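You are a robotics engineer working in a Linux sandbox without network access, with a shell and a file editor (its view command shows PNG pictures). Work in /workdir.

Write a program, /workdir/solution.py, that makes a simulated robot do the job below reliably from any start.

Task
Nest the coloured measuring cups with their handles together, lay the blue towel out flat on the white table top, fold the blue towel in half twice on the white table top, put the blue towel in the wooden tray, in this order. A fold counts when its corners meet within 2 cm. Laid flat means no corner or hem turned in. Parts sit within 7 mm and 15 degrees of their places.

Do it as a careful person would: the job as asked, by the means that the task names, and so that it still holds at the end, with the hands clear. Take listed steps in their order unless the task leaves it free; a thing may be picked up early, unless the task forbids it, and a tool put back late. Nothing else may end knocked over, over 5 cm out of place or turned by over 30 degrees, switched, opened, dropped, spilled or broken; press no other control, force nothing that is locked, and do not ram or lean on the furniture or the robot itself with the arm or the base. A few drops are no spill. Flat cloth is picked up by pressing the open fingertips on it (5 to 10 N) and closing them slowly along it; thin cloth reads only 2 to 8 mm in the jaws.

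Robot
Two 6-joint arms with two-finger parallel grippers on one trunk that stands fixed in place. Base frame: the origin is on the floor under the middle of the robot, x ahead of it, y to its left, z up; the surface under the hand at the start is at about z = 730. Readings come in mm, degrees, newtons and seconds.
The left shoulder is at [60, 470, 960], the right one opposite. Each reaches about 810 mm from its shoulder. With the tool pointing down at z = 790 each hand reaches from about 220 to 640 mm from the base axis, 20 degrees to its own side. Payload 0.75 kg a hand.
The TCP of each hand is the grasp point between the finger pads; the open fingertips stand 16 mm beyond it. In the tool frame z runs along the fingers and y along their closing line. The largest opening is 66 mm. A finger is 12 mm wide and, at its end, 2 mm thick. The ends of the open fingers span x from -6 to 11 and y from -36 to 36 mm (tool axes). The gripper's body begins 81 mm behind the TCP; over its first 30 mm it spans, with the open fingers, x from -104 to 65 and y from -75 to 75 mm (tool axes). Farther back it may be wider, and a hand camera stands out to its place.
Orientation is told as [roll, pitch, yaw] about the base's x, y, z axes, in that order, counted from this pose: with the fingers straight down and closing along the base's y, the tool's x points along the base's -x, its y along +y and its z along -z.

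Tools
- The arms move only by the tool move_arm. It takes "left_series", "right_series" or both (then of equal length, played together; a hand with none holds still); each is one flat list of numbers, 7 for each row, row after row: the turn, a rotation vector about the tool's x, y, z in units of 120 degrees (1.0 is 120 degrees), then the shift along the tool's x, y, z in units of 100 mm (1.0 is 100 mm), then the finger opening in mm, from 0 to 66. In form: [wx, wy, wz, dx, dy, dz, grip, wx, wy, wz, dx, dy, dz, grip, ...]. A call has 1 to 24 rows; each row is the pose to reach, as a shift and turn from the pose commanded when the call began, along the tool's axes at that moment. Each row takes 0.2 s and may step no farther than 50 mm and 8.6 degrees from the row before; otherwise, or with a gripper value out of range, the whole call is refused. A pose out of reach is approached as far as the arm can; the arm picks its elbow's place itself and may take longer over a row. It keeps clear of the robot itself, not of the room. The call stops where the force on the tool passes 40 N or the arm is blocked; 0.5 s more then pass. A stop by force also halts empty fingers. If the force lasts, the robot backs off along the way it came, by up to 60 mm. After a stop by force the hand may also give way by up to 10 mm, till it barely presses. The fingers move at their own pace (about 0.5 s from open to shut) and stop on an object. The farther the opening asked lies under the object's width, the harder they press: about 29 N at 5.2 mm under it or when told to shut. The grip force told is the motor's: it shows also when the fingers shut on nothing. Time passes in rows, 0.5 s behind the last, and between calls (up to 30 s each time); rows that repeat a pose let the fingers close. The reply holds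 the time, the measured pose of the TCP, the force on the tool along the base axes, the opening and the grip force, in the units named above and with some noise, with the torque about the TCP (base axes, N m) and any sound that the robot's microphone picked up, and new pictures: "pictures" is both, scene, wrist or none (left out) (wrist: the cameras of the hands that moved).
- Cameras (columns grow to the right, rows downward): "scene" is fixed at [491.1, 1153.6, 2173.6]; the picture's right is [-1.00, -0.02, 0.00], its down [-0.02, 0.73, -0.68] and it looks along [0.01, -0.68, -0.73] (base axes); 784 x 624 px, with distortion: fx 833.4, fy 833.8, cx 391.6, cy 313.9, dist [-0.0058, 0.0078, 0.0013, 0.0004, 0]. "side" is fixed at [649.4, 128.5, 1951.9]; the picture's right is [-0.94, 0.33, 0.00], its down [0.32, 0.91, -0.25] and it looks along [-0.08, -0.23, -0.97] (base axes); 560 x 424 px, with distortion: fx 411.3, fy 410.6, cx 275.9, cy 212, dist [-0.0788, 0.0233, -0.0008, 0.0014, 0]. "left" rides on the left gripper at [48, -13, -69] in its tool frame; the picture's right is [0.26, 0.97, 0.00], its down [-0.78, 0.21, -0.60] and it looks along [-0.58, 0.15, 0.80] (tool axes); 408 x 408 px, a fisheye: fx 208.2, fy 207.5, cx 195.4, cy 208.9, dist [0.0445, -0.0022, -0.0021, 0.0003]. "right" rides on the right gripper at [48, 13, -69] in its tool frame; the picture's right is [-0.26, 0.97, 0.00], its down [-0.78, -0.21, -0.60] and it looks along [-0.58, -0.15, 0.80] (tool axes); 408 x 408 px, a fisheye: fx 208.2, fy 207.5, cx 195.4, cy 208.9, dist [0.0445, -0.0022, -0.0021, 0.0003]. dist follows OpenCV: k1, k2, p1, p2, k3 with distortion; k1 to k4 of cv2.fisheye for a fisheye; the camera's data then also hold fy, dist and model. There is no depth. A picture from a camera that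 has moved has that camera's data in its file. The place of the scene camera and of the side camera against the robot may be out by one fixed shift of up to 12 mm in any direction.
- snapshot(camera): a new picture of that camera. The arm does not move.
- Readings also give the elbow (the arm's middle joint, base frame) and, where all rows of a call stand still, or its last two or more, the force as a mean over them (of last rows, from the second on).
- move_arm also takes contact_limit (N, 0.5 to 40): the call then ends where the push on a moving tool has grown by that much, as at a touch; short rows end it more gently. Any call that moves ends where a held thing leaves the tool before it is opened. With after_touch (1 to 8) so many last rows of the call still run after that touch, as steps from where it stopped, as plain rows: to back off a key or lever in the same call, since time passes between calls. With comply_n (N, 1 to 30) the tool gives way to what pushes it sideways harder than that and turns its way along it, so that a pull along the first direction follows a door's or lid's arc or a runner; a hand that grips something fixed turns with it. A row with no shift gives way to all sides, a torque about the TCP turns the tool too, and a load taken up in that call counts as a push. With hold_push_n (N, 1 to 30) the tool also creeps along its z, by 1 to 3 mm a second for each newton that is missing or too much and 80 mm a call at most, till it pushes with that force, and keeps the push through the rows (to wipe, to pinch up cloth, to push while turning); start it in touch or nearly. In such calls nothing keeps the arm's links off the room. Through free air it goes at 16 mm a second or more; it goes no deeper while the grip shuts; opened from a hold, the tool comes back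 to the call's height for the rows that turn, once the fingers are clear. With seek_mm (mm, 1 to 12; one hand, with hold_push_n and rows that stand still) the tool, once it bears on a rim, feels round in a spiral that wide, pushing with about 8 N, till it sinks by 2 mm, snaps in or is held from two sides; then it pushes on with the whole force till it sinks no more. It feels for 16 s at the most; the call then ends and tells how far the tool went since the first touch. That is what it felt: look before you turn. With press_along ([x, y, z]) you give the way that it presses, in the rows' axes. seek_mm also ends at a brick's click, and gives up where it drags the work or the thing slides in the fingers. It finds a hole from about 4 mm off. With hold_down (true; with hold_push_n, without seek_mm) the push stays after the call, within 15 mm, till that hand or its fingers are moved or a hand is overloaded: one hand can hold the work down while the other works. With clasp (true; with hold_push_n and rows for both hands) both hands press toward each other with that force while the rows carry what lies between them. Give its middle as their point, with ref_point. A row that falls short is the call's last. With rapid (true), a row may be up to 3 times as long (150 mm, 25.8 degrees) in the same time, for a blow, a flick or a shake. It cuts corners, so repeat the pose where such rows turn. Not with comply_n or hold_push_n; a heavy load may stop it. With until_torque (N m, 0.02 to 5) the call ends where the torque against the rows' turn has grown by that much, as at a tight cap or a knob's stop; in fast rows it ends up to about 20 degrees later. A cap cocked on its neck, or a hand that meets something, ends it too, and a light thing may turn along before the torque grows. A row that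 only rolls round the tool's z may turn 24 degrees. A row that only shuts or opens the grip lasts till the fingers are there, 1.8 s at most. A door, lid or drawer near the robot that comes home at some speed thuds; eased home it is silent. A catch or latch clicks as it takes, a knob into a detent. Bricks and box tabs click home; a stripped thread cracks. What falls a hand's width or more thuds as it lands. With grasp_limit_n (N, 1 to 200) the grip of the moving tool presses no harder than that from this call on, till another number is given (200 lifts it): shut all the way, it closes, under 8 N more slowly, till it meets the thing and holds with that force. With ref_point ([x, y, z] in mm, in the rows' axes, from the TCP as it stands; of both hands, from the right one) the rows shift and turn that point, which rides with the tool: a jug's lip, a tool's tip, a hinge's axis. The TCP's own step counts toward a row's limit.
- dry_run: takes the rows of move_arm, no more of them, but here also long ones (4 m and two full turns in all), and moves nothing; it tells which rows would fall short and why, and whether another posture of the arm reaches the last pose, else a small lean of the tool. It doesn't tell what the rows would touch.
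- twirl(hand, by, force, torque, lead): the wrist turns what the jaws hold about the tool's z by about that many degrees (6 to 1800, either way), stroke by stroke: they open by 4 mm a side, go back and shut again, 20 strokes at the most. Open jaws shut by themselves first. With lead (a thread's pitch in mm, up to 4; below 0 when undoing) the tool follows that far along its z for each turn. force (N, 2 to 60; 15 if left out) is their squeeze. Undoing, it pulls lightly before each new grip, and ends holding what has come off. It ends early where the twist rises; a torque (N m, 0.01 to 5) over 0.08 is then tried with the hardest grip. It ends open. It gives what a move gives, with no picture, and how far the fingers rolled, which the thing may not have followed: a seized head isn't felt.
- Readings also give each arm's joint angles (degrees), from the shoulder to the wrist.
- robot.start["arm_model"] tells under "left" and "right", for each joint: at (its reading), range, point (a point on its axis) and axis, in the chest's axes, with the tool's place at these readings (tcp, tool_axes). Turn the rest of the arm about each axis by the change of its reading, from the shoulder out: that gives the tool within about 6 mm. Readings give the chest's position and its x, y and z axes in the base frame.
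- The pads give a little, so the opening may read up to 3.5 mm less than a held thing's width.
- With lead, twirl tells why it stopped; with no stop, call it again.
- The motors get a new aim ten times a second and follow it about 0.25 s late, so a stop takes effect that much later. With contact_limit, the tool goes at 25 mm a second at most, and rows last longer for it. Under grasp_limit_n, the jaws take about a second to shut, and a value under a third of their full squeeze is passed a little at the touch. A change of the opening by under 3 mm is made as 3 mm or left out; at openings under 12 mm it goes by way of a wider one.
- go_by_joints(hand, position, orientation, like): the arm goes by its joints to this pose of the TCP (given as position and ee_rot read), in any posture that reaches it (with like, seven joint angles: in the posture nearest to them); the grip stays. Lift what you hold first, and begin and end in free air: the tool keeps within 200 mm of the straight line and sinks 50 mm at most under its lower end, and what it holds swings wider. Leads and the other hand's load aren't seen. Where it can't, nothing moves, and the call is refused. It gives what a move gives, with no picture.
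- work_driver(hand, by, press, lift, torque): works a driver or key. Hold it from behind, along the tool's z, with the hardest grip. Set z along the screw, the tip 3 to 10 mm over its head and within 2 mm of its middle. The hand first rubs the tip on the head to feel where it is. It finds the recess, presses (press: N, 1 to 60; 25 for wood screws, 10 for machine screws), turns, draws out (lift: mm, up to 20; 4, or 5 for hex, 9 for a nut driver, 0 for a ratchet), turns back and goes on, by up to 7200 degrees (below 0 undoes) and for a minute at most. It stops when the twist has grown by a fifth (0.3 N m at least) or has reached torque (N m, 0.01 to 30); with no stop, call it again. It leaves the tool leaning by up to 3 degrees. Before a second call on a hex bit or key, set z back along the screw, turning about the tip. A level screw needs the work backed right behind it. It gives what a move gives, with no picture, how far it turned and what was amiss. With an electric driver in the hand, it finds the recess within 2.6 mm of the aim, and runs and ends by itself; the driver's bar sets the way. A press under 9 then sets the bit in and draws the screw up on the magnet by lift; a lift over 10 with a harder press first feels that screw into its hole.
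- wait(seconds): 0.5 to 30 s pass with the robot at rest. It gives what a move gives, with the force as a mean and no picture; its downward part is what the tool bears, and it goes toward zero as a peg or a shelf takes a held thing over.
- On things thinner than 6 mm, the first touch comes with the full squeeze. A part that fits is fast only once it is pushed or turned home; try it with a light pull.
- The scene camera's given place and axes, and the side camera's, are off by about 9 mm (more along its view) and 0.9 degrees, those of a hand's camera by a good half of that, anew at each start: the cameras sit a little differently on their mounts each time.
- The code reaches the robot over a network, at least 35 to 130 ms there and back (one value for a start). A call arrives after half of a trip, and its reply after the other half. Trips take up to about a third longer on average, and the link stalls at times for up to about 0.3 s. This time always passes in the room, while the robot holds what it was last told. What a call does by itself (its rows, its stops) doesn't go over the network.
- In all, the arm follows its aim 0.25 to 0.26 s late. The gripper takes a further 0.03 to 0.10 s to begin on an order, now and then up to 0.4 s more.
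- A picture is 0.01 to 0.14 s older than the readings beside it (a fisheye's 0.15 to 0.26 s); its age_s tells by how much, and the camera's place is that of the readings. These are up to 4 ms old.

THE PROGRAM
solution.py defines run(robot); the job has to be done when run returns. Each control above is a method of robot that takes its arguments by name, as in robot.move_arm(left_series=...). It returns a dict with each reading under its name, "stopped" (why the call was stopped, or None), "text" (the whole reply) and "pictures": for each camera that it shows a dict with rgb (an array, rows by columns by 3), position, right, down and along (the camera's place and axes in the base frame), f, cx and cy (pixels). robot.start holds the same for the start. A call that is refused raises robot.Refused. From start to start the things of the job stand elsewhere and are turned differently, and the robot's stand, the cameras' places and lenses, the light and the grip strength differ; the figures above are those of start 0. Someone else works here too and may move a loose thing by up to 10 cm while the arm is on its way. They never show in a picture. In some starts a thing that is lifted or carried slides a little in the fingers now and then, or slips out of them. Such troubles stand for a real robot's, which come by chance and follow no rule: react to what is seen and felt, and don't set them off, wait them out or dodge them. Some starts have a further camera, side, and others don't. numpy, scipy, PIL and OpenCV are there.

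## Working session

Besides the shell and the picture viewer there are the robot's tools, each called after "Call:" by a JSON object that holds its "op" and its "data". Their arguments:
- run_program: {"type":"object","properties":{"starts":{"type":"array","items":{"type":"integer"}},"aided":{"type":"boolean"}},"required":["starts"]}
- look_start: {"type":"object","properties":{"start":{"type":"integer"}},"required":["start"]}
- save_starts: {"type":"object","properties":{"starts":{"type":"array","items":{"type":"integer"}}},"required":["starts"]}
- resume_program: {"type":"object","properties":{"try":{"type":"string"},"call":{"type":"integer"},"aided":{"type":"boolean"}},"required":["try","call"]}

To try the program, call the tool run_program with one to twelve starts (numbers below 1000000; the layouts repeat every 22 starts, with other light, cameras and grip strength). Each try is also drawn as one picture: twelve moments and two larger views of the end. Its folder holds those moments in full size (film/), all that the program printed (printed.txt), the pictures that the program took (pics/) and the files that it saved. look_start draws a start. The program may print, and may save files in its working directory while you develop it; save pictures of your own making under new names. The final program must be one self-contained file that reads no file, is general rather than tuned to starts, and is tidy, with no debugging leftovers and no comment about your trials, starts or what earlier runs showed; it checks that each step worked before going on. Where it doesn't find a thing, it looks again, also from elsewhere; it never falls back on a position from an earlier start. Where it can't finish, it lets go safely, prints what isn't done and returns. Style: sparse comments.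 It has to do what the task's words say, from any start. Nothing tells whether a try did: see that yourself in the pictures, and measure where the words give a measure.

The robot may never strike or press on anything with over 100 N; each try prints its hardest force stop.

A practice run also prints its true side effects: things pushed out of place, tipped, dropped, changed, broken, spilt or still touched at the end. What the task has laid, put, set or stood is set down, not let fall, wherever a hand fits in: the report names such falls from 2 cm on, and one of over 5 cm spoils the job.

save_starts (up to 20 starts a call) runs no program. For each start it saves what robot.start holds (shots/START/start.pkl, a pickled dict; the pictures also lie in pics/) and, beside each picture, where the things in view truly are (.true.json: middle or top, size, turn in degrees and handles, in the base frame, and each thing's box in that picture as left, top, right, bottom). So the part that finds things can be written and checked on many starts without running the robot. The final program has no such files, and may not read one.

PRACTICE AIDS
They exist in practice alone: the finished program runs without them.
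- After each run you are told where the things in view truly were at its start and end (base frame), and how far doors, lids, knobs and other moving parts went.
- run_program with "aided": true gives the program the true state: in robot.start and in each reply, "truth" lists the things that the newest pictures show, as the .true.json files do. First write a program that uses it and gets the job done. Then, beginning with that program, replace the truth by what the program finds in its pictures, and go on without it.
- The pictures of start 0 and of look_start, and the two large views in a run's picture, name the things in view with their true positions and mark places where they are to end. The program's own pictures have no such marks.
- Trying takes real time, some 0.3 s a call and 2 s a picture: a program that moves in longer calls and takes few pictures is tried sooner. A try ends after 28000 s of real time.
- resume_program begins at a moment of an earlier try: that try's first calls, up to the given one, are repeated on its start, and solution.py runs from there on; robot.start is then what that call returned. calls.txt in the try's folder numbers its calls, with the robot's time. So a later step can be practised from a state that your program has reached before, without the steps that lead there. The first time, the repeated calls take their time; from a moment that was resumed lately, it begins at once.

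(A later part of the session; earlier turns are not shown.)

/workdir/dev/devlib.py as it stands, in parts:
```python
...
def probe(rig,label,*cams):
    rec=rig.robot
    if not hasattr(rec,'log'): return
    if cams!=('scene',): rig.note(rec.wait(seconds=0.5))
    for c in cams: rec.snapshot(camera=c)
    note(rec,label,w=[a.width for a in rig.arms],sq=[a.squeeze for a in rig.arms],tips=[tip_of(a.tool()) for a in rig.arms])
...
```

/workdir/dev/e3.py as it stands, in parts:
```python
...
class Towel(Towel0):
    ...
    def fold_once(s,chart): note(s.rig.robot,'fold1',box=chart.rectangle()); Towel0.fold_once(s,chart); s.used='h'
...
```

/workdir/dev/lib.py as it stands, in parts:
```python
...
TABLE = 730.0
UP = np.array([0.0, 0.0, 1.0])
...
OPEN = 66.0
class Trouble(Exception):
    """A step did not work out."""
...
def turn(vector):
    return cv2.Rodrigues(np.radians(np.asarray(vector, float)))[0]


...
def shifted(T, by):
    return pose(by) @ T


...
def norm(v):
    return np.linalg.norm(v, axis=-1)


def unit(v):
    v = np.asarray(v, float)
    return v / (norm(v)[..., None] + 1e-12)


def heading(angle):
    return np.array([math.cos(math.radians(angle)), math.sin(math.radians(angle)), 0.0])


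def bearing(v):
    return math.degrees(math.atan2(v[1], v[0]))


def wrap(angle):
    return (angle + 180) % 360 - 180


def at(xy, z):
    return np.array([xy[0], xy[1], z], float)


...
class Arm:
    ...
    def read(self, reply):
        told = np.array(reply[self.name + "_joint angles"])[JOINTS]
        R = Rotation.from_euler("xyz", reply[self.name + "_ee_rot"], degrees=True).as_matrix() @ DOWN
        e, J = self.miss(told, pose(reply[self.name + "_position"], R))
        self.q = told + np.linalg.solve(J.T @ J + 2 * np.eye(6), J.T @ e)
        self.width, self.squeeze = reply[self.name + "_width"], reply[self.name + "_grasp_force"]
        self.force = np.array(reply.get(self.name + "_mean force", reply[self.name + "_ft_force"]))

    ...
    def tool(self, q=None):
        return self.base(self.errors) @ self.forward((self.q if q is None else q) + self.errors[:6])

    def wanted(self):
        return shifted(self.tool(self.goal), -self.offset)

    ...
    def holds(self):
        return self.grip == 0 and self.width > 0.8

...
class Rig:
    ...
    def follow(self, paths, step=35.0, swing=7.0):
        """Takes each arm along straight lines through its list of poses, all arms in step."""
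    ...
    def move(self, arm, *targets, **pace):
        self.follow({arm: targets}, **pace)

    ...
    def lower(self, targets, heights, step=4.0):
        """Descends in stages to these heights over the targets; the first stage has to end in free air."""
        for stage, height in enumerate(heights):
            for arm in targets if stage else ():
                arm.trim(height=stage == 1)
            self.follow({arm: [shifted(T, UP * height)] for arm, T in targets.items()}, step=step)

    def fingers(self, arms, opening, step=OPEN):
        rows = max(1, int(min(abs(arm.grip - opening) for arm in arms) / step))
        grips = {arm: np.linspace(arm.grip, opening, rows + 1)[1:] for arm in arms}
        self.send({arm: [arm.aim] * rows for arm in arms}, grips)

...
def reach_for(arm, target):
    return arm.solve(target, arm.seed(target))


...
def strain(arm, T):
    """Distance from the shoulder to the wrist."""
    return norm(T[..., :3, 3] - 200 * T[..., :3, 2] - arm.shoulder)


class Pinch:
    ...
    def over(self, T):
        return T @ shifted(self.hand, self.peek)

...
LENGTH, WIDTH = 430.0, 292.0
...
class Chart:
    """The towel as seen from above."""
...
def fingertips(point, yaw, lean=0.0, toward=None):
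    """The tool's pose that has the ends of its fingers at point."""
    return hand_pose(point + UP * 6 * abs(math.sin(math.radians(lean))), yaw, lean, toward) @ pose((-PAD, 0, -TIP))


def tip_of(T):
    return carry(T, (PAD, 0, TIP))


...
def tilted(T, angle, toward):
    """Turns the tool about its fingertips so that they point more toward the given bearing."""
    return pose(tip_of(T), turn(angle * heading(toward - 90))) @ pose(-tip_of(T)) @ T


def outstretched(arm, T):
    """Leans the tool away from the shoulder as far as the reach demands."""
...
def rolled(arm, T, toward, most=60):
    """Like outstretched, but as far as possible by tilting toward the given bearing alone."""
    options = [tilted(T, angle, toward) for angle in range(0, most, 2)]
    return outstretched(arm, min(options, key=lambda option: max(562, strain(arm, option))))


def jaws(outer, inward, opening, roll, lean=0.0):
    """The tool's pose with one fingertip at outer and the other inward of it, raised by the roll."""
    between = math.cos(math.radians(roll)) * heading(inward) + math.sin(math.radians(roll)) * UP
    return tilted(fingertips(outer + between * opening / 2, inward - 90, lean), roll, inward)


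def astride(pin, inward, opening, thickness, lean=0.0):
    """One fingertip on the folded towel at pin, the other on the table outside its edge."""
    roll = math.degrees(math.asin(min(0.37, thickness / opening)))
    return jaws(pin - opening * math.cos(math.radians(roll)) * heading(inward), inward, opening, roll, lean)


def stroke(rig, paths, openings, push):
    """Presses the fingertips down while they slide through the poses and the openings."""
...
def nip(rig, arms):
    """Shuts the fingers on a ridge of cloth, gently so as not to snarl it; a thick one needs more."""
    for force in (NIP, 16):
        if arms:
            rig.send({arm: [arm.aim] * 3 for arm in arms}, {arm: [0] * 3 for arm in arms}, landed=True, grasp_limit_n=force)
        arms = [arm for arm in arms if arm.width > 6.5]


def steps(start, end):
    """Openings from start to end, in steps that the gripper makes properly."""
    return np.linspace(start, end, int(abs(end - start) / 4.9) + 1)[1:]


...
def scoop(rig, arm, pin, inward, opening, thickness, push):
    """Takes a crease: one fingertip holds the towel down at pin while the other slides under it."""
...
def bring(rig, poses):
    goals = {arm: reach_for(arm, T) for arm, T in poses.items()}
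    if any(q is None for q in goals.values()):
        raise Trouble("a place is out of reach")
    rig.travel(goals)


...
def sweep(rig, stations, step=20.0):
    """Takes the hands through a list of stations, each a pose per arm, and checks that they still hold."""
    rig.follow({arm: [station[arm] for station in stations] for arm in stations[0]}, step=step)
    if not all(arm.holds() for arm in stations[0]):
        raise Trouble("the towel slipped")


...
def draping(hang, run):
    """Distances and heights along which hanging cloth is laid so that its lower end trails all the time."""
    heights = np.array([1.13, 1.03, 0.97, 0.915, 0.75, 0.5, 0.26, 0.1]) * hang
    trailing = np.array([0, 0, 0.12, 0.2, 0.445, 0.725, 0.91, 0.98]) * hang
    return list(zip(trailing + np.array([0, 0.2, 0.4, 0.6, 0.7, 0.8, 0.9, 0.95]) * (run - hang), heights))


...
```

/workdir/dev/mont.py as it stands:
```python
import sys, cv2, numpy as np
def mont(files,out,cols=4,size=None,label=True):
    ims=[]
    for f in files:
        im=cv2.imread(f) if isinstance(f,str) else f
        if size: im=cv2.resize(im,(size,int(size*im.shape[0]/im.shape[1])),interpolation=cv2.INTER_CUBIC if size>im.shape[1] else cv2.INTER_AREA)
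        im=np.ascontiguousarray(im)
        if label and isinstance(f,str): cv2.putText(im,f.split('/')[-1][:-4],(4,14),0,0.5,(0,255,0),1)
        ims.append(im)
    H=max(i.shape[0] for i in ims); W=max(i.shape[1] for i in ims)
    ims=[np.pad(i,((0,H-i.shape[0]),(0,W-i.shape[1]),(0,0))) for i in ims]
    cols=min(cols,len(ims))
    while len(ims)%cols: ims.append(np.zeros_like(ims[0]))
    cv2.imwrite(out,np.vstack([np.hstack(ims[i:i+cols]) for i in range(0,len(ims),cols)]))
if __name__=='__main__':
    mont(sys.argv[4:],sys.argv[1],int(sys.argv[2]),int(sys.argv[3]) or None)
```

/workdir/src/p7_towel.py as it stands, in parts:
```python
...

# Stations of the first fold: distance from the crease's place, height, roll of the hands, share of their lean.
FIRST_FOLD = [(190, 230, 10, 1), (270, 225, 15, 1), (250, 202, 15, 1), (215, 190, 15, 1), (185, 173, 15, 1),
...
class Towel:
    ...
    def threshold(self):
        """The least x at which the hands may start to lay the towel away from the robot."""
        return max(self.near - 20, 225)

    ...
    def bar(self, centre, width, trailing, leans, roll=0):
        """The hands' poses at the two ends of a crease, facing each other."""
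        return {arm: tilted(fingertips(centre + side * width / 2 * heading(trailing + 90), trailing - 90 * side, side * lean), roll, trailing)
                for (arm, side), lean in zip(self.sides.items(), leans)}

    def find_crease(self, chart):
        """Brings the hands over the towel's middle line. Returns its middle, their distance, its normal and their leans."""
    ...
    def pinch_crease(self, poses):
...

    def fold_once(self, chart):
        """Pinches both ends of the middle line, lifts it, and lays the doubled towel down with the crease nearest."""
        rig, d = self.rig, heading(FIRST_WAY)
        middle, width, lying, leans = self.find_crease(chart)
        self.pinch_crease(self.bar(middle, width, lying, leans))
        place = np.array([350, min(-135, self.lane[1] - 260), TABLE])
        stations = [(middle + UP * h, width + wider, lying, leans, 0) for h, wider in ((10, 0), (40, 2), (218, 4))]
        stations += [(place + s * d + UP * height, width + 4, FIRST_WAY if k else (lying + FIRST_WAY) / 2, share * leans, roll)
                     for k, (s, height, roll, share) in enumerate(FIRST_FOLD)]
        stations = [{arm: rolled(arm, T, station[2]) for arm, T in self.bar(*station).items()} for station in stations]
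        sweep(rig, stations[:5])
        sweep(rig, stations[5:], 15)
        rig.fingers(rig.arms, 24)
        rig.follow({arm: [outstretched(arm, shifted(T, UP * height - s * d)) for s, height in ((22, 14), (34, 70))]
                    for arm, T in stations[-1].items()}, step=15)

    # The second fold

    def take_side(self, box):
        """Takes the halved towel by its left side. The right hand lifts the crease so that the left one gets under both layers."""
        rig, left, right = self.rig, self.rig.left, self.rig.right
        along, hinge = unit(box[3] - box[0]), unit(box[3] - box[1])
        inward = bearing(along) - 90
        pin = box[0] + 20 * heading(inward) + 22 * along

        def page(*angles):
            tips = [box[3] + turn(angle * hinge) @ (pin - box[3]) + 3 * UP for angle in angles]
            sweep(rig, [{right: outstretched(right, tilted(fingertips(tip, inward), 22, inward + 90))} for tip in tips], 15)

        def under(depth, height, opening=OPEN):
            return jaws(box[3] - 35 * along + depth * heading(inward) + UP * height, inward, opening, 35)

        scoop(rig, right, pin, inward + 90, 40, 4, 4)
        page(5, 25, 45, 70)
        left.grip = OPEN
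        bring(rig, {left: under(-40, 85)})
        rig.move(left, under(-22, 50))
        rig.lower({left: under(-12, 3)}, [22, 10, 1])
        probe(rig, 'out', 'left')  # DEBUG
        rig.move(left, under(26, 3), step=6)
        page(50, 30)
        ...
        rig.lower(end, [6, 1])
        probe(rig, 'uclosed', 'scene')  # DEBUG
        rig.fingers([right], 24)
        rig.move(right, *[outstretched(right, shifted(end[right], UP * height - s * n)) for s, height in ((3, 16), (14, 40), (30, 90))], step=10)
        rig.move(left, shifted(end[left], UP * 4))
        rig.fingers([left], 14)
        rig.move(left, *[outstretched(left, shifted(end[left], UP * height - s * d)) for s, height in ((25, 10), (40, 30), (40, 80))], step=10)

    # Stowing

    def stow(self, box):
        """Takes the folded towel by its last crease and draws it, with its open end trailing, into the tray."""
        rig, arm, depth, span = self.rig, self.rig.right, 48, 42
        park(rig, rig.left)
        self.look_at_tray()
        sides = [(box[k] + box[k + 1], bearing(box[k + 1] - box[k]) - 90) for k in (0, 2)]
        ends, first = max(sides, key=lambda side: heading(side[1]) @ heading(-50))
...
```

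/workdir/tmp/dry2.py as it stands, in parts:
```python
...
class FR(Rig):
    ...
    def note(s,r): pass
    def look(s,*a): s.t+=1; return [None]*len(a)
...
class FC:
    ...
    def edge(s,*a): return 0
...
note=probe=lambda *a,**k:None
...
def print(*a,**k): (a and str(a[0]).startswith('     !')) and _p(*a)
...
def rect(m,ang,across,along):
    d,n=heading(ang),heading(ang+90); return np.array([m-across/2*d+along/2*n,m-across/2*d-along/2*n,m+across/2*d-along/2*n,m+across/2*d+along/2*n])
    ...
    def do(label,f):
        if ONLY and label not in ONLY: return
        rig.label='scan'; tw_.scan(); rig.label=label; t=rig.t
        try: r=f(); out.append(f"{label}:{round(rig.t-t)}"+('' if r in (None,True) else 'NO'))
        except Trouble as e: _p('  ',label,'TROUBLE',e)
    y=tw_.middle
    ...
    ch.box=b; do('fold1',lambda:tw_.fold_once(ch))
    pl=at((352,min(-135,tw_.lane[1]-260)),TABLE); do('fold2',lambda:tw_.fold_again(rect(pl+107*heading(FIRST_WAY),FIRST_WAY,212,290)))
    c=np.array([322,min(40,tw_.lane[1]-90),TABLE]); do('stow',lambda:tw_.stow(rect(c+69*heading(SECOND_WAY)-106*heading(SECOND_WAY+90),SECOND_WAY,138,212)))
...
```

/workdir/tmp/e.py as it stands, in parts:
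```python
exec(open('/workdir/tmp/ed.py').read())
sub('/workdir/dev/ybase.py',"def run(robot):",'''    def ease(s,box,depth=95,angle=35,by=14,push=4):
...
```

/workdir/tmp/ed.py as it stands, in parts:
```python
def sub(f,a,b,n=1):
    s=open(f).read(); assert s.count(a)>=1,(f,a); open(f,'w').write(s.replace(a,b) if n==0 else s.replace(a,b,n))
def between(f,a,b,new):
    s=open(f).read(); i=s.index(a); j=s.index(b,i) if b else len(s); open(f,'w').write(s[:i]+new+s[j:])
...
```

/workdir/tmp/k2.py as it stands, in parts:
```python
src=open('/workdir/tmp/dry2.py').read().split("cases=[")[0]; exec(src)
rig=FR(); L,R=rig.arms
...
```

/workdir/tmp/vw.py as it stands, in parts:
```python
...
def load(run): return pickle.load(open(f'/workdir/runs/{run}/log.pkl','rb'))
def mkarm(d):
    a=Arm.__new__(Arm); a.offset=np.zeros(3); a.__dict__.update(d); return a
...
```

```bash
cd /workdir; cp -r src src_U; cat > tmp/e_n.py <<'EOF'
exec(open('/workdir/tmp/ed.py').read())
between(p7,'# Stations of the first fold','SIZES =','''# Stations of the first fold: distance from the crease's place, height, roll of the hands, share of the right one's lean.
FIRST_FOLD = [(100, 230, 0, 1), (200, 230, 5, 1), (270, 225, 10, 1), (250, 202, 15, 1), (215, 190, 15, 1), (185, 173, 15, 1),
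              (140, 140, 20, 0.85), (70, 70, 22, 0.5), (20, 10, 25, 0.25)]
FIRST_WAY, SECOND_WAY = 5.0, -5.0
''')
between(p7,'    def fold_once(self, chart):','    # Stowing','''    def fold_once(self, chart):
        """Pinches both ends of the middle line, lifts it, and lays the doubled towel down with the crease farthest."""
        rig, d = self.rig, heading(FIRST_WAY)
        middle, width, lying, leans = self.find_crease(chart)
        self.pinch_crease(self.bar(middle, width, lying, leans))
        place = np.array([self.threshold() + 275, min(-127, self.lane[1] - 250), TABLE])
        stations = [(middle + UP * h, width + wider, lying, leans, 0) for h, wider in ((10, 0), (40, 2), (218, 4))]
        stations += [(place - s * d + UP * height, width + 4, FIRST_WAY if k else (lying + FIRST_WAY) / 2, leans * [1, share], -roll)
                     for k, (s, height, roll, share) in enumerate(FIRST_FOLD)]
        stations = [{arm: rolled(arm, T, station[2], 30) for arm, T in self.bar(*station).items()} for station in stations]
        sweep(rig, stations[:6])
        sweep(rig, stations[6:], 15)
        rig.fingers(rig.arms, 24)
        rig.follow({arm: [outstretched(arm, shifted(T, UP * height + s * d)) for s, height in ((22, 14), (34, 70))]
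                    for arm, T in stations[-1].items()}, step=15)

    # The second fold

    def take_side(self, box):
        """Takes the halved towel by its left side. The right hand lifts the crease so that the left one gets under both layers."""
        rig, left, right = self.rig, self.rig.left, self.rig.right
        along, hinge = unit(box[0] - box[3]), unit(box[2] - box[0])
        outward = wrap(bearing(along) - 90)
        pin = box[3] - 20 * heading(outward) + 22 * along

        def page(*angles):
            tips = [box[0] + turn(angle * hinge) @ (pin - box[0]) + 3 * UP for angle in angles]
            sweep(rig, [{right: outstretched(right, tilted(fingertips(tip, outward, lean), 12, outward + 90))} for tip in tips], 15)

        def under(depth, height, opening=OPEN):
            return jaws(box[0] - 35 * along - depth * heading(outward) + UP * height, outward - 180, opening, 35, flip=180)

        lean = scoop(rig, right, pin, outward + 90, 40, 4, 4)
        probe(rig, 'spine', 'right')  # DEBUG
        page(5, 25, 45, 70)
        left.grip = OPEN
        bring(rig, {left: under(-40, 85)})
        rig.move(left, under(-22, 50))
        rig.lower({left: under(-12, 3)}, [22, 10, 1])
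        probe(rig, 'out', 'left')  # DEBUG
        rig.move(left, under(26, 3), step=6)
        page(50, 30)
        openings = steps(OPEN, 8)
        stroke(rig, {left: [under(26, 4, opening) for opening in openings]}, openings, 0)
        nip(rig, [left])
        probe(rig, 'bite', 'left', 'scene')  # DEBUG
        if not left.holds():
            raise Trouble("the open corner did not come between the fingers")
        return outward

    def side_held(self, tip, height, way, roll, spin, width, ahead=0.0):
        """The hands' poses on the side that they hold, by the left fingertips. The right hand spins as the cloth turns over."""
        tips = at(tip, TABLE + height) + np.array([0 * UP, ahead * heading(way) - width * heading(way + 90)])
        poses = (tilted(fingertips(tips[0], way - 90), roll, way),
                 tilted(fingertips(tips[1], way + spin), 15 + 35 * heading(spin)[1], way + 90))
        return {arm: outstretched(arm, T) if way > 30 else rolled(arm, T, way, 26) for arm, T in zip(self.rig.arms, poses)}

    def fold_again(self, box):
        """Hangs the halved towel by one side, lays it out away from the robot, and brings that side back onto the other."""
        rig, left, right = self.rig, self.rig.left, self.rig.right
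        way, d, n, hang = SECOND_WAY, heading(SECOND_WAY), heading(SECOND_WAY + 90), WIDTH - 25
        outward = self.take_side(box)
        held, width = tip_of(left.wanted()), min(170, norm(box[3] - box[0]) - 41)
        corner = np.array([322, min(40, self.lane[1] - 90), TABLE])
        start = corner - 68 * d - 20 * n
        sweep(rig, [self.side_held(held - s * heading(outward), height, outward - twist, roll, twist, width - slack)
                    for s, height, twist, roll, slack in ((5, 95, 3, -30, 8), (20, 180, 15, -20, 3), (30, hang + 30, 40, -10, 0))])
        sweep(rig, [self.side_held(start + s * d, hang + height, way + twist, 0, 90 - twist, width)
                    for s, height, twist in ((45, 45, 25), (0, 40, 0))], 14)
        probe(rig, 'uhang', 'scene')  # DEBUG
        # Drawing it out low stretches both layers alike.
        path = [(start + s * d, height, 0, spin)
                for (s, height), spin in zip(draping(hang, hang + 42)[:7] + [(hang + 52, 42)], (90, 90, 85, 78, 62, 45, 30, 20))]
        path += [(corner + s * d - 30 * n, *rest) for s, *rest in ((212, 72, 10, 35), (145, 105, 17, 95), (98, 78, 25, 135))]
        sweep(rig, [self.side_held(tip, height, way, roll, spin, width) for tip, height, roll, spin in path[:4]], 14)  # DEBUG
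        probe(rig, 'uland', 'scene')  # DEBUG
        sweep(rig, [self.side_held(tip, height, way, roll, spin, width) for tip, height, roll, spin in path[4:8]], 14)  # DEBUG
        probe(rig, 'umid', 'scene'); path = path[8:]  # DEBUG
        sweep(rig, [self.side_held(tip, height, way, roll, spin, width) for tip, height, roll, spin in path], 14)
        charts = [Chart([view], TABLE + 2) for view in rig.look(left, right)]
        guess = corner  # DEBUG
        corner = corner + d * charts[0].edge(corner, way, (-65, -25))
        corner = corner - n * charts[0].edge(corner, way - 90, (6, 36))
        ahead = np.clip(charts[1].edge(corner, way, (-185, -145)), -25, 25) - 10
        note(rig.robot, 'upeek', guess=guess, corner=corner, ahead=ahead, tips=[tip_of(a.tool()) for a in rig.arms])  # DEBUG
        *above, end = [self.side_held(corner + s * d - 33 * n, height, way, roll, spin, width, ahead)
                       for s, height, roll, spin in ((68, 58, 30, 152), (47, 32, 35, 170), (35, 20, 35, 180), (35, 7, 35, 180))]
        sweep(rig, above, 12)
        rig.lower(end, [6, 1])
        probe(rig, 'uclosed', 'scene')  # DEBUG
        rig.fingers([right], 24)
        rig.move(right, *[outstretched(right, shifted(end[right], UP * height - s * n)) for s, height in ((3, 16), (14, 40), (30, 90))], step=10)
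        rig.move(left, shifted(end[left], UP * 4))
        rig.fingers([left], 14)
        rig.move(left, *[outstretched(left, shifted(end[left], UP * height - s * d)) for s, height in ((25, 10), (40, 30), (40, 80))], step=10)

''')
sub(p6,'def jaws(outer, inward, opening, roll, lean=0.0):','def jaws(outer, inward, opening, roll, lean=0.0, flip=0):')
sub(p6,'inward - 90, lean), roll, inward)','inward - 90 + flip, lean), roll, inward)')
EOF
cat tmp/ed.py; python3 tmp/e_n.py; sed -n 84,92p src/p7_towel.py >/dev/null; grep -n "SIZES =" src/p7_towel.py; grep -n "# Stowing" src/p7_towel.py
python3 - <<'EOF'
s=open('/workdir/tmp/dry2.py').read()
a=s.index("    pl=at((352"); b=s.index("\n",a)
s=s[:a]+"    pl=at((tw_.threshold()+266,min(-127,tw_.lane[1]-250)),TABLE); do('fold2',lambda:tw_.fold_again(rect(pl-106*heading(FIRST_WAY),FIRST_WAY,212,290)))"+s[b:]
open('/workdir/tmp/dry2.py','w').write(s)
EOF
python3 build.py dev/e3.py + && python3 tmp/dry2.py fold1 fold2 stow
```

```text
def sub(f,a,b,n=1):
    s=open(f).read(); assert s.count(a)>=1,(f,a); open(f,'w').write(s.replace(a,b) if n==0 else s.replace(a,b,n))
def between(f,a,b,new):
    s=open(f).read(); i=s.index(a); j=s.index(b,i) if b else len(s); open(f,'w').write(s[:i]+new+s[j:])
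p1,p2,p3,p4,p5,p6,p7=['/workdir/src/'+n+'.py' for n in 'p1_geom p2_arm p3_sight p4_cups p5_cloth p6_hands p7_towel'.split()]
9:SIZES = [(WIDTH - 7, LENGTH - 7), (LENGTH / 2 - 7, WIDTH - 3), (WIDTH / 2 - 2, LENGTH / 2 - 7)]
553:    # Stowing
== 255 (420, 240) (555, -499, -3) mid -98.0 site (array([440., -75., 730.]), 0)
   fold2 TROUBLE the right hand cannot reach [479. -11. 750.]
   fold1:32 stow:36
   apart {'tray': 30, 'scan': 61, 'fold1': 42, 'fold2': 37} cups {}
== 205 (410, 280) (493, -441, 8) mid -55.0 site (array([430., -65., 730.]), 0)
   fold2 TROUBLE the right hand cannot reach [469. -11. 750.]
   fold1:32 stow:33
   apart {'tray': 31, 'scan': 74, 'fold1': 26, 'fold2': 74} cups {}
== 255 (410, 180) (458, -545, 1) mid -130.0 site (array([ 440., -110.,  730.]), -4)
   fold2 TROUBLE the right hand cannot reach [479. -12. 750.]
   fold1:31 stow:37
   apart {'tray': 35, 'scan': 50, 'fold1': 43, 'fold2': 10} cups {'fold1': 35}
== 255 (520, 180) (458, -545, 1) mid -130.0 site (array([ 460., -115.,  730.]), -12)
   fold2 TROUBLE the right hand cannot reach [479. -12. 750.]
   fold1:31 stow:37
   apart {'tray': 35, 'scan': 50, 'fold1': 56, 'fold2': 10} cups {'fold1': 19}
== 155 (450, 230) (431, -489, 11) mid -89.0 site (array([420., -75., 730.]), -4)
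   fold2 TROUBLE the right hand cannot reach [469. -11. 750.]
   fold1:32 stow:34
   apart {'tray': 35, 'scan': 62, 'fold1': 26, 'fold2': 44} cups {}
== 205 (410, 280) (369, -520, 5) mid -87.0 site (array([420., -75., 730.]), -4)
   fold2 TROUBLE the right hand cannot reach [469. -11. 750.]
   fold1:31 stow:36
   apart {'tray': 41, 'scan': 63, 'fold1': 26, 'fold2': 46} cups {}
== 205 (410, 280) (484, -560, -6) mid -90.0 site (array([420., -75., 730.]), -4)
   fold2 TROUBLE the right hand cannot reach [469. -11. 750.]
   fold1:31 stow:38
   apart {'tray': 34, 'scan': 61, 'fold1': 27, 'fold2': 43} cups {}
```

```bash
cd /workdir; cat src/p2_arm.py; cat dev/e3.py
```

```text
# ---------------------------------------------------------------- arms

JOINTS = [0, 1, 3, 4, 5, 6]
STIFFNESS = np.array([3700.0, 3700.0, 4500.0, 2000.0, 2000.0, 1000.0])  # N mm per degree
STAND_FRONT, STAND_TOP = 187.0, 855.0


def finger_points(opening, side):
    """Points on the edges of one finger, in the tool's frame."""
    s = np.linspace(0, 1, 12)[:, None, None]
    tip = np.array([[-6, 0, 15], [11, 0, 15], [-6, 3, 15], [11, 3, 15]])
    root = np.array([[-22, 0, -62], [22, 0, -62], [-22, 44, -62], [22, 44, -62]])
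    return (tip + s * (root - tip) + [0, opening / 2, 0]).reshape(-1, 3) * [1, side, 1]


HAND = np.vstack([finger_points(50, -1), finger_points(50, 1),
                  [[x, y, -58] for x in (35, 68) for y in (-32, 0, 32)],
                  [[x, side * y, -81] for x, y in ((-104, 10), (-60, 45), (0, 75), (35, 55), (65, 10)) for side in (-1, 1)],
                  [[-104, 0, -125]],
                  [50 * heading(angle) + UP * z for angle in range(0, 360, 45) for z in (-130, -200)]])


def clearance(T):
    """How far the hand, in one pose or each of many, stays from the robot's stand."""
    x, z = (T[..., k, :3] @ HAND.T + T[..., k, 3:] for k in (0, 2))
    return np.where(z < STAND_TOP, x - STAND_FRONT, 999).min(-1)


class Arm:
    """Kinematics of one arm. errors holds those of its joint readings, camera mount and base, six each."""

    def __init__(self, name, start):
        model, chest = start["arm_model"][name], np.array(start["chest position"], float).round()
        self.name = name
        self.zero = np.array(model["at"])[JOINTS]
        self.points = np.array(model["point"])[JOINTS] + chest
        self.axes = unit(np.array(model["axis"])[JOINTS])
        self.limits = np.array(model["range"])[JOINTS]
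        self.home = pose(model["tcp"] + chest, Rotation.from_matrix(np.array(model["tool_axes"]).T).as_matrix())
        self.shoulder = self.points[1]
        self.errors = np.zeros(18)
        self.blur = 0.0
        self.read(start)
        self.mount = inv(self.forward(self.q)) @ View(start["pictures"][name]).pose
        self.goal = self.q.copy()
        self.aim = None
        self.way = np.zeros(6)
        self.offset = np.zeros(3)
        self.grip = OPEN

    def forward(self, q, jacobian=False):
        R, t, axes, points = np.eye(3), np.zeros(3), [], []
        for axis, point, angle in zip(self.axes, self.points, q - self.zero):
            axes.append(R @ axis)
            points.append(R @ point + t)
            R = R @ turn(axis * angle)
            t = points[-1] - R @ point
        T = pose(t, R) @ self.home
        if not jacobian:
            return T
        axes = np.array(axes)
        return T, np.vstack([np.radians(np.cross(axes, T[:3, 3] - points).T), axes.T])

    def miss(self, q, target):
        T, J = self.forward(q, True)
        return np.r_[target[:3, 3] - T[:3, 3], turn_of(target[:3, :3] @ T[:3, :3].T)], J

    def solve(self, target, q=None):
        """Joint readings at which the tool truly has this pose; None if out of reach."""
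        q = (self.goal if q is None else q) + self.errors[:6]
        target = inv(self.base(self.errors)) @ shifted(target, self.offset)
        for _ in range(40):
            e, J = self.miss(q, target)
            if np.abs(e).max() < 0.01:
                q = q - self.errors[:6]
                return q if self.room(q) > 0 else None
            step = np.linalg.solve(J.T @ J + 1e-3 * np.eye(6), J.T @ e)
            q = q + step * min(1, 15 / np.abs(step).max())
        return None

    def seed(self, target):
        """Joint angles near those of a usual posture for this pose."""
        azimuth = bearing(target[:3, 3] - self.shoulder)
        roll = wrap(bearing(-target[:3, 0]) - azimuth)
        side = np.sign(self.axes[0, 2])
        return np.array([side * azimuth, 30, 80, 0, 70, -side * roll])

    def room(self, q):
        """Least distance to a joint's limit or to the stretched elbow."""
        spare = np.minimum(q - self.limits[:, 0], self.limits[:, 1] - q) - 1
        return min(spare.min(), q[2] + self.errors[2] - 24)

    def read(self, reply):
        told = np.array(reply[self.name + "_joint angles"])[JOINTS]
        R = Rotation.from_euler("xyz", reply[self.name + "_ee_rot"], degrees=True).as_matrix() @ DOWN
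        e, J = self.miss(told, pose(reply[self.name + "_position"], R))
        self.q = told + np.linalg.solve(J.T @ J + 2 * np.eye(6), J.T @ e)
        self.width, self.squeeze = reply[self.name + "_width"], reply[self.name + "_grasp_force"]
        self.force = np.array(reply.get(self.name + "_mean force", reply[self.name + "_ft_force"]))

    def base(self, errors):
        return pose(self.shoulder) @ nudge(errors[12:]) @ pose(-self.shoulder)

    def tool(self, q=None):
        return self.base(self.errors) @ self.forward((self.q if q is None else q) + self.errors[:6])

    def wanted(self):
        return shifted(self.tool(self.goal), -self.offset)

    def trim(self, height=True):
        """Makes up, from now on, for what the tool misses its goal by in free air."""
        error = (self.tool() - self.wanted())[:3, 3]
        self.offset[:2] -= (0.7 * error[:2]).clip(-2.5, 2.5)
        self.offset[2] = (self.offset[2] - height * error[2]).clip(-9, 9)

    def holds(self):
        return self.grip == 0 and self.width > 0.8

    def camera(self, q, errors=None):
        errors = self.errors if errors is None else errors
        return self.base(errors) @ self.forward(q + errors[:6]) @ self.mount @ nudge(errors[6:12])

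    def lag(self, q, way):
        """How far each joint stays off its aim when it moves the given way (-1 to 1)."""
        T = self.forward(q)
        reach = norm((T[:3, 3] - 200 * T[:3, 2] - self.shoulder)[:2])
        rising = np.array([-0.15, 0.35, -0.1, -0.13, -0.25, -0.2])
        falling = np.array([0.15, 0.0052 * reach, 0.85, 0.13, 0.25, 0.2])
        return (rising + falling) / 2 + way * (rising - falling) / 2

    def aims(self, goals, push=0.0):
        """Joint aims that make the soft joints follow these goals, pressing down with push newtons."""
        aims = []
        for q in goals:
            step = q - self.goal
            self.way = np.where(np.abs(step) > 0.02, np.sign(step), self.way)
            self.goal = q
            torque = -push * np.degrees(self.forward(q, True)[1][2])
            aims.append(q - self.lag(q, self.way) + torque / STIFFNESS)
        return aims


class Rig:
    """Moves the arms in the true frame and takes their pictures."""

    def __init__(self, robot):
        self.robot = robot
        self.left, self.right = self.arms = [Arm(name, robot.start) for name in ("left", "right")]
        self.stopped = None

    def note(self, reply):
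        for arm in self.arms:
            arm.read(reply)
        self.stopped = reply["stopped"] or ("out of reach" if "out of reach" in reply["text"] else None)

    def command(self, arm, aim):
        """Goes by the joints; unlike rows, this does not depend on what was commanded before."""
        T = arm.forward(aim)
        angles = Rotation.from_matrix(T[:3, :3] @ DOWN).as_euler("xyz", degrees=True)
        try:
            self.note(self.robot.go_by_joints(hand=arm.name, position=T[:3, 3].tolist(), orientation=angles.tolist(),
                                              like=np.insert(aim, 2, 0).tolist()))
        except self.robot.Refused as refusal:
            self.stopped = str(refusal)
        arm.aim = arm.q.copy() if self.stopped else aim

    def jump(self, arm, q):
        self.command(arm, arm.aims([q])[0])
        self.check_stop([arm])

    def check_stop(self, arms):
        """After a stop the arms are told to stay where they are."""
        reason = self.stopped
        if reason:
            for arm in arms:
                arm.goal, arm.way = arm.q.copy(), np.zeros(6)
                self.command(arm, arm.aims([arm.goal])[0])
            raise Trouble(f"move stopped: {reason}")

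    def send(self, aims, grips=None, landed=False, **options):
        """Plays joint aims, given per arm as lists of equal length, with an opening for each.

        Cloth that buckles between fingers on the table counts as lost now and then; landed plays on through that.
        """
        arms, rows = list(aims), []
        last = {arm: arm.aim for arm in arms}
        for k in range(len(aims[arms[0]])):
            steps = [gap(arm.forward(last[arm]), arm.forward(aims[arm][k])) for arm in arms]
            parts = max(1, *(math.ceil(max(d / 46, a / 8)) for d, a in steps))
            for s in np.arange(1, parts + 1) / parts:
                rows.append({arm: (last[arm] + s * (aims[arm][k] - last[arm]),
                                   grips[arm][k] if grips and arm in grips else arm.grip) for arm in arms})
            last = {arm: aims[arm][k] for arm in arms}
        while rows:
            series, played = {}, 24
            for arm in arms:
                origin, numbers = inv(arm.forward(arm.aim)), []
                for row in rows[:played]:
                    arm.aim, arm.grip = row[arm]
                    T = origin @ arm.forward(arm.aim)
                    numbers += [*turn_of(T[:3, :3]) / 120, *T[:3, 3] / 100, arm.grip]
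                series[arm.name + "_series"] = [float(x) for x in numbers]
            self.note(self.robot.move_arm(**series, **options))
            lost = landed and re.search(r"row (\d+).*left the tool", self.stopped or "")
            if lost:
                played = int(lost[1])
                for arm in arms:
                    self.command(arm, rows[played - 1][arm][0])
            else:
                self.check_stop(arms)
            rows = rows[played:]

    def follow(self, paths, step=35.0, swing=7.0):
        """Takes each arm along straight lines through its list of poses, all arms in step."""
        goals = {arm: [arm.goal] for arm in paths}
        last = {arm: arm.wanted() for arm in paths}
        for targets in zip(*paths.values()):
            targets = dict(zip(paths, targets))
            gaps = [gap(last[arm], T) for arm, T in targets.items()]
            count = max(1, *(math.ceil(max(d / step, a / swing)) for d, a in gaps))
            for arm, T in targets.items():
                for s in np.arange(1, count + 1) / count:
                    q = arm.solve(blend(last[arm], T, s), goals[arm][-1])
                    if q is None:
                        raise Trouble(f"the {arm.name} hand cannot reach {T[:3, 3].round()}")
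                    goals[arm].append(q)
            last = targets
        self.send({arm: arm.aims(qs[1:]) for arm, qs in goals.items()})

    def move(self, arm, *targets, **pace):
        self.follow({arm: targets}, **pace)

    def travel(self, goals):
        """Takes each arm to its joint angles along a straight line in joint space."""
        count = 1
        for arm, q in goals.items():
            arm.offset[:2] = 0
            poses = [arm.forward(arm.goal + s * (q - arm.goal)) for s in np.linspace(0, 1, 9)]
            d, a = np.max([gap(A, B) for A, B in zip(poses, poses[1:])], 0) * 8
            count = max(count, math.ceil(d / 42), math.ceil(a / 7.5))
        shares = np.arange(1, count + 1) / count
        self.send({arm: arm.aims([arm.goal + s * (q - arm.goal) for s in shares]) for arm, q in goals.items()})

    def lower(self, targets, heights, step=4.0):
        """Descends in stages to these heights over the targets; the first stage has to end in free air."""
        for stage, height in enumerate(heights):
            for arm in targets if stage else ():
                arm.trim(height=stage == 1)
            self.follow({arm: [shifted(T, UP * height)] for arm, T in targets.items()}, step=step)

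    def fingers(self, arms, opening, step=OPEN):
        rows = max(1, int(min(abs(arm.grip - opening) for arm in arms) / step))
        grips = {arm: np.linspace(arm.grip, opening, rows + 1)[1:] for arm in arms}
        self.send({arm: [arm.aim] * rows for arm in arms}, grips)

    def look(self, *arms):
        """Pictures from the hands at rest, with their cameras' true poses."""
        self.note(self.robot.wait(seconds=0.5))
        views = [View(self.robot.snapshot(camera=arm.name)["pictures"][arm.name]) for arm in arms]
        for view, arm in zip(views, arms):
            view.arm, view.q, view.opening, view.pose = arm, arm.q.copy(), arm.width, arm.camera(arm.q)
        return [balance(view) for view in views]
import random, traceback, os
OUT=[]
def own(o): return np.array(o['own_corners'])
def pairs(o):
    c=own(o); return max(round(norm(c[0]-c[3])),round(norm(c[1]-c[2]))),max(round(norm(c[0]-c[1])),round(norm(c[2]-c[3])))
Rig0,Nesting0,Towel0,run0=Rig,Nesting,Towel,run
def mark(rec,m): OUT.append(m); print('##',m,len(rec.log)-1,round(rec.t),truth_of(rec))
class Rig(Rig0):
    def __init__(s,rec): Rig0.__init__(s,rec); rec.rig=s
class Nesting(Nesting0):
    def survey(s): Nesting0.survey(s); keep(s,'survey.pkl')
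    def finish(s): Nesting0.finish(s); keep(s); mark(s.rig.robot,f'N{round(s.rig.robot.t)}/{len(s.failed)}')
    def fetch(s,cup): mark(s.rig.robot,'fetch'); Nesting0.fetch(s,cup)
    def adjust(s,*a):
        r=Nesting0.adjust(s,*a)
        if r and a: mark(s.rig.robot,'nudge')
        return r
class Towel(Towel0):
    used=None; o=None
    def mark(s,m): mark(s.rig.robot,m)
    def scan(s):
        chart=Towel0.scan(s); rec=s.rig.robot; s.o=o=truth_towel(rec); share=chart.area/LENGTH/WIDTH; used,s.used=s.used,None
        note(rec,'scan',share=share,used=used,laid=list(s.laid),truth=o)
        if used=='rough': s.mark('r')
        elif used in('F','P'): s.mark(used+(str(flaw(o).max()) if o else ''))
        elif used=='h': s.mark('h'+(str(min(pairs(o))) if o else ''))
        elif used=='q': s.mark('q'+(str(spread4(own(o))) if o else ''))
        return chart
    def trail(s):
        l=Towel0.trail(s); s.mark('t'); return l
    def lies_flat(s,chart,roughly=0):
        r=Towel0.lies_flat(s,chart,roughly)
        if not roughly: note(s.rig.robot,'flat',ok=r,flaw=s.o and flaw(s.o),far=chart.flaws(*SIZES[0])); OUT[-1]+='+' if r else '-'
        return r
    def folded(s,chart,folds):
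        r=Towel0.folded(chart,folds); note(s.rig.robot,'folded',folds=folds,ok=r,flaws=chart.misfit(*SIZES[folds]),box=chart.whole and chart.rectangle(),truth=truth_towel(s.rig.robot)); OUT[-1]+='+' if r else '-'
        if folds==2 and chart.whole and chart.misfit(*SIZES[2])<30: s.closeups(chart)
        return r
    def closeups(s,chart):
        box=chart.rectangle(); rig=s.rig; intray=box[0,1]<-380; arm=rig.right if intray else rig.left
        corner=max(box,key=lambda c:c[0]+c[1]) if intray else box[0]
        try:
            for yaw in ((0,90) if intray else (0,-90)):
                T=outstretched(arm,fingertips(corner-45*heading(yaw)+UP*(85 if intray else 60),yaw))
                if clearance(T)>0 and not s.touches(T) and reach_for(arm,T) is not None:
                    bring(rig,{arm:shifted(T,UP*60)}); rig.follow({arm:[T]}); rig.look(arm); note(rig.robot,'closeup',yaw=yaw,corner=corner,intray=intray); rig.follow({arm:[shifted(T,UP*60)]})
        except Trouble as e: print('closeup',e)
    def __init__(s,*a):
        Towel0.__init__(s,*a); s.rig.robot.towel=s
    def pat(s,box): Towel0.pat(s,box); s.used='P'
    def fold_once(s,chart): note(s.rig.robot,'fold1',box=chart.rectangle()); Towel0.fold_once(s,chart); s.used='h'
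    def fold_again(s,box): note(s.rig.robot,'fold2',box=box); Towel0.fold_again(s,box); s.used='q'
    def stow(s,box): note(s.rig.robot,'stow',box=box); Towel0.stow(s,box); OUT.append('s')
    def stowed(s):
        ok=Towel0.stowed(s); o=truth_towel(s.rig.robot); note(s.rig.robot,'stowed',ok=ok,truth=o,tray=s.tray); OUT.pop()
        s.mark(f"s{spread4(own(o)) if o else ''}{'+' if ok else '-'}"); return ok
    def recover(s):
        import sys; e=sys.exc_info()[1]
        if not isinstance(e,Trouble): print(traceback.format_exc())
        note(s.rig.robot,'trouble',e=str(e)); s.used=None; s.mark('!'+str(e)[4:16].replace(' ','_'))
        Towel0.recover(s)
def run(robot):
    global QUIET; QUIET=True
    rec=Rec(robot); rec.limit=LIMIT
    try:
        run0(rec); OUT.append('END%d'%rec.t)
        while rec.t<LIMIT-420 and hasattr(rec.__dict__.get('towel'),'rig'): rec.towel.finish(); park(rec.rig,*rec.rig.arms); OUT.append('END%d'%rec.t)
    except Timeout: OUT.append('TIMEOUT')
    except Exception as e: print(traceback.format_exc()); OUT.append('CRASH '+repr(e)[:60])
    finally: rec.save(); pickle.dump(RES,open('res.pkl','wb')); say(' '.join(OUT))
LIMIT=1450
```

```bash
cd /workdir; grep -n "def strain" -A22 src/*.py | cut -c1-170; grep -n "def hand_pose" -A10 src/*.py| cut -c1-170; sed -i "s/except Trouble as e: _p('  ',label,'TROUBLE',e)/except Trouble as e: import traceback; _p('  ',label,'TROUBLE',e,[f.name+str(f.lineno) for f in traceback.extract_tb(e.__traceback__)][2:],[a.goal.round() for a in rig.arms])/" tmp/dry2.py; python3 tmp/dry2.py fold2 | head -4; python3 - <<'EOF'
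exec(open('/workdir/tmp/vw.py').read())
ARMS=load('075_start79')[-1][2]['arms']; print(mkarm(ARMS[1]).limits, mkarm(ARMS[0]).limits)
EOF
```

```text
src/p4_cups.py:34:def strain(arm, T):
src/p4_cups.py-35-    """Distance from the shoulder to the wrist."""
src/p4_cups.py-36-    return norm(T[..., :3, 3] - 200 * T[..., :3, 2] - arm.shoulder)
src/p4_cups.py-37-
src/p4_cups.py-38-
src/p4_cups.py-39-class Pinch:
src/p4_cups.py-40-    """A way to hold a cup by its wall: where on the rim, with the cup on which side, and how much the hand leans."""
src/p4_cups.py-41-
src/p4_cups.py-42-    def __init__(self, cup, azimuth, side, lean):
src/p4_cups.py-43-        self.lean, self.spot = lean, (azimuth, side)
src/p4_cups.py-44-        self.handle_hidden = abs(side * (azimuth - 180) + 70)
src/p4_cups.py-45-        wall = heading(azimuth) * (cup.radius - WALL / 2) + UP * (cup.height - BITE)
src/p4_cups.py-46-        self.hand = hand_pose(wall, azimuth + 90 * side, lean) @ pose((-PAD, 0, -TIP))
src/p4_cups.py-47-        self.outer_finger = heading(azimuth) * (cup.radius + 10)
src/p4_cups.py-48-        back, inward = -heading(azimuth + 90 * side), -heading(azimuth)
src/p4_cups.py-49-        self.peek = back * 5 + inward * cup.radius / 2 + UP * 100
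src/p4_cups.py-50-        self.aside = back * 15 + inward * (cup.radius + 42) + UP * 80
src/p4_cups.py-51-
src/p4_cups.py-52-    def over(self, T):
src/p4_cups.py-53-        return T @ shifted(self.hand, self.peek)
src/p4_cups.py-54-
src/p4_cups.py-55-    def beside(self, T):
src/p4_cups.py-56-        return T @ shifted(self.hand, self.aside)
src/p1_geom.py:98:def hand_pose(p, yaw, lean=0.0, toward=None):
src/p1_geom.py-99-    """Fingers down, camera looking toward yaw; the fingertips lean toward the given bearing."""
src/p1_geom.py-100-    axis = heading((yaw if toward is None else toward) - 90)
src/p1_geom.py-101-    return pose(p, turn(axis * lean) @ turn(UP * yaw) @ DOWN)
src/p1_geom.py-102-
src/p1_geom.py-103-
src/p1_geom.py-104-def sample(image, uv):
src/p1_geom.py-105-    uv = np.asarray(uv, np.float32)
src/p1_geom.py-106-    return cv2.remap(image, uv[..., 0], uv[..., 1], cv2.INTER_LINEAR)
src/p1_geom.py-107-
src/p1_geom.py-108-
== 255 (420, 240) (555, -499, -3) mid -98.0 site (array([440., -75., 730.]), 0)
   fold2 TROUBLE the right hand cannot reach [479. -11. 750.] ['fold_again2125', 'take_side2096', 'scoop1567', 'stroke1522'] [array([42., 34., 56., -2., 75., 33.]), array([ 36.,  64.,  52.,  49.,  54., -82.])]
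  
   apart {'tray': 30, 'fold2': 37} cups {}
[[-175.  175.]
 [-104.   70.]
 [   2.  178.]
 [-175.  175.]
 [-105.  126.]
 [-175.  175.]] [[-175.  175.]
 [-104.   70.]
 [   2.  178.]
 [-175.  175.]
 [-105.  126.]
 [-175.  175.]]
```

```bash
cd /workdir; cat > tmp/t1.py <<'EOF'
exec(open('/workdir/tmp/vw.py').read())
ARMS=load('075_start79')[-1][2]['arms']; R=mkarm(ARMS[1]); R.offset=np.zeros(3)
for pin in ((468,0),(458,0),(458,-20),(440,-20),(440,0)):
    print(pin)
    for lean in range(21,50,4):
        T=astride(at(pin,TABLE),185,11,4,lean); q=reach_for(R,T); T2=astride(at(pin,TABLE),185,40,4,lean); q2=reach_for(R,T2)
        print('  ',lean,round(strain(R,T)),None if q is None else q.round(),round(strain(R,T2)),None if q2 is None else q2.round())
EOF
python3 tmp/t1.py; grep -n "def reach_for" -A14 src/*.py | cut -c1-170
```

```text
(468, 0)
   21 637 None 605 None
   25 628 None 597 None
   29 619 None 589 [ 39.  69.  38.  33.  62. -66.]
   33 611 None 582 [ 38.  67.  44.  38.  58. -71.]
   37 602 None 575 [ 37.  66.  48.  44.  55. -77.]
   41 595 None 569 [ 36.  65.  51.  50.  53. -82.]
   45 587 None 564 [ 35.  65.  54.  56.  52. -88.]
   49 580 None 559 [ 34.  65.  56.  63.  51. -94.]
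(458, 0)
   21 630 None 598 None
   25 620 None 589 [ 41.  68.  38.  28.  64. -62.]
   29 611 None 582 [ 40.  66.  44.  33.  59. -67.]
   33 603 None 574 [ 39.  65.  48.  39.  56. -72.]
   37 594 None 567 [ 38.  64.  52.  45.  53. -78.]
   41 587 None 561 [ 37.  63.  55.  51.  51. -84.]
   45 579 None 556 [ 36.  63.  58.  58.  50. -90.]
   49 572 [ 34.  69.  50.  62.  63. -80.] 551 [ 35.  63.  60.  64.  50. -96.]
(458, -20)
   21 617 None 585 [ 40.  66.  42.  25.  64. -62.]
   25 608 None 577 [ 39.  64.  47.  30.  60. -66.]
   29 599 None 569 [ 38.  62.  51.  35.  57. -71.]
   33 591 None 562 [ 37.  61.  55.  41.  54. -76.]
   37 583 None 555 [ 36.  61.  58.  47.  52. -82.]
   41 575 [ 34.  68.  48.  52.  67. -75.] 550 [ 35.  60.  61.  53.  51. -88.]
   45 568 [ 33.  67.  52.  57.  65. -79.] 544 [ 34.  60.  63.  59.  50. -94.]
   49 561 [ 32.  66.  55.  62.  63. -84.] 540 [  33.   61.   65.   66.   50. -100.]
(440, -20)
   21 603 None 571 [ 42.  62.  50.  26.  60. -63.]
   25 594 None 563 [ 40.  60.  55.  31.  56. -67.]
   29 585 [ 37.  69.  41.  40.  73. -64.] 555 [ 39.  59.  59.  36.  53. -72.]
   33 576 [ 36.  66.  47.  44.  69. -68.] 548 [ 38.  58.  62.  42.  51. -78.]
   37 568 [ 36.  65.  52.  49.  66. -73.] 541 [ 37.  58.  65.  49.  49. -84.]
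   41 561 [ 35.  64.  56.  54.  64. -77.] 535 [ 36.  58.  67.  55.  48. -91.]
   45 553 [ 34.  63.  59.  59.  62. -82.] 530 [ 35.  58.  69.  62.  48. -97.]
   49 546 [ 33.  63.  62.  65.  61. -87.] 525 [  34.   58.   71.   68.   48. -104.]
(440, 0)
   21 616 None 585 [ 43.  66.  42.  25.  63. -59.]
   25 606 None 576 [ 42.  64.  47.  29.  59. -64.]
   29 597 None 568 [ 41.  62.  52.  35.  55. -69.]
   33 589 None 560 [ 40.  61.  56.  41.  52. -74.]
   37 580 [ 37.  68.  45.  48.  67. -69.] 553 [ 39.  60.  59.  47.  50. -80.]
   41 572 [ 36.  67.  50.  53.  64. -74.] 547 [ 38.  60.  62.  54.  48. -87.]
   45 565 [ 36.  66.  54.  58.  62. -79.] 541 [ 37.  60.  65.  60.  48. -93.]
   49 557 [ 35.  65.  57.  64.  61. -84.] 537 [  36.   60.   66.   67.   48. -100.]
src/p4_cups.py:17:def reach_for(arm, target):
src/p4_cups.py-18-    return arm.solve(target, arm.seed(target))
src/p4_cups.py-19-
src/p4_cups.py-20-
src/p4_cups.py-21-def go(rig, arm, target):
src/p4_cups.py-22-    q = arm.solve(target)
src/p4_cups.py-23-    if q is None or np.abs(q - arm.goal).max() > 60:
src/p4_cups.py-24-        q = reach_for(arm, target)
src/p4_cups.py-25-    if q is None:
src/p4_cups.py-26-        raise Trouble(f"the {arm.name} hand cannot reach {target[:3, 3].round()}")
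src/p4_cups.py-27-    rig.travel({arm: q})
src/p4_cups.py-28-
src/p4_cups.py-29-
src/p4_cups.py-30-def park(rig, *arms):
src/p4_cups.py-31-    rig.travel({arm: reach_for(arm, hand_pose(*PARK[arm.name])) for arm in arms})
```

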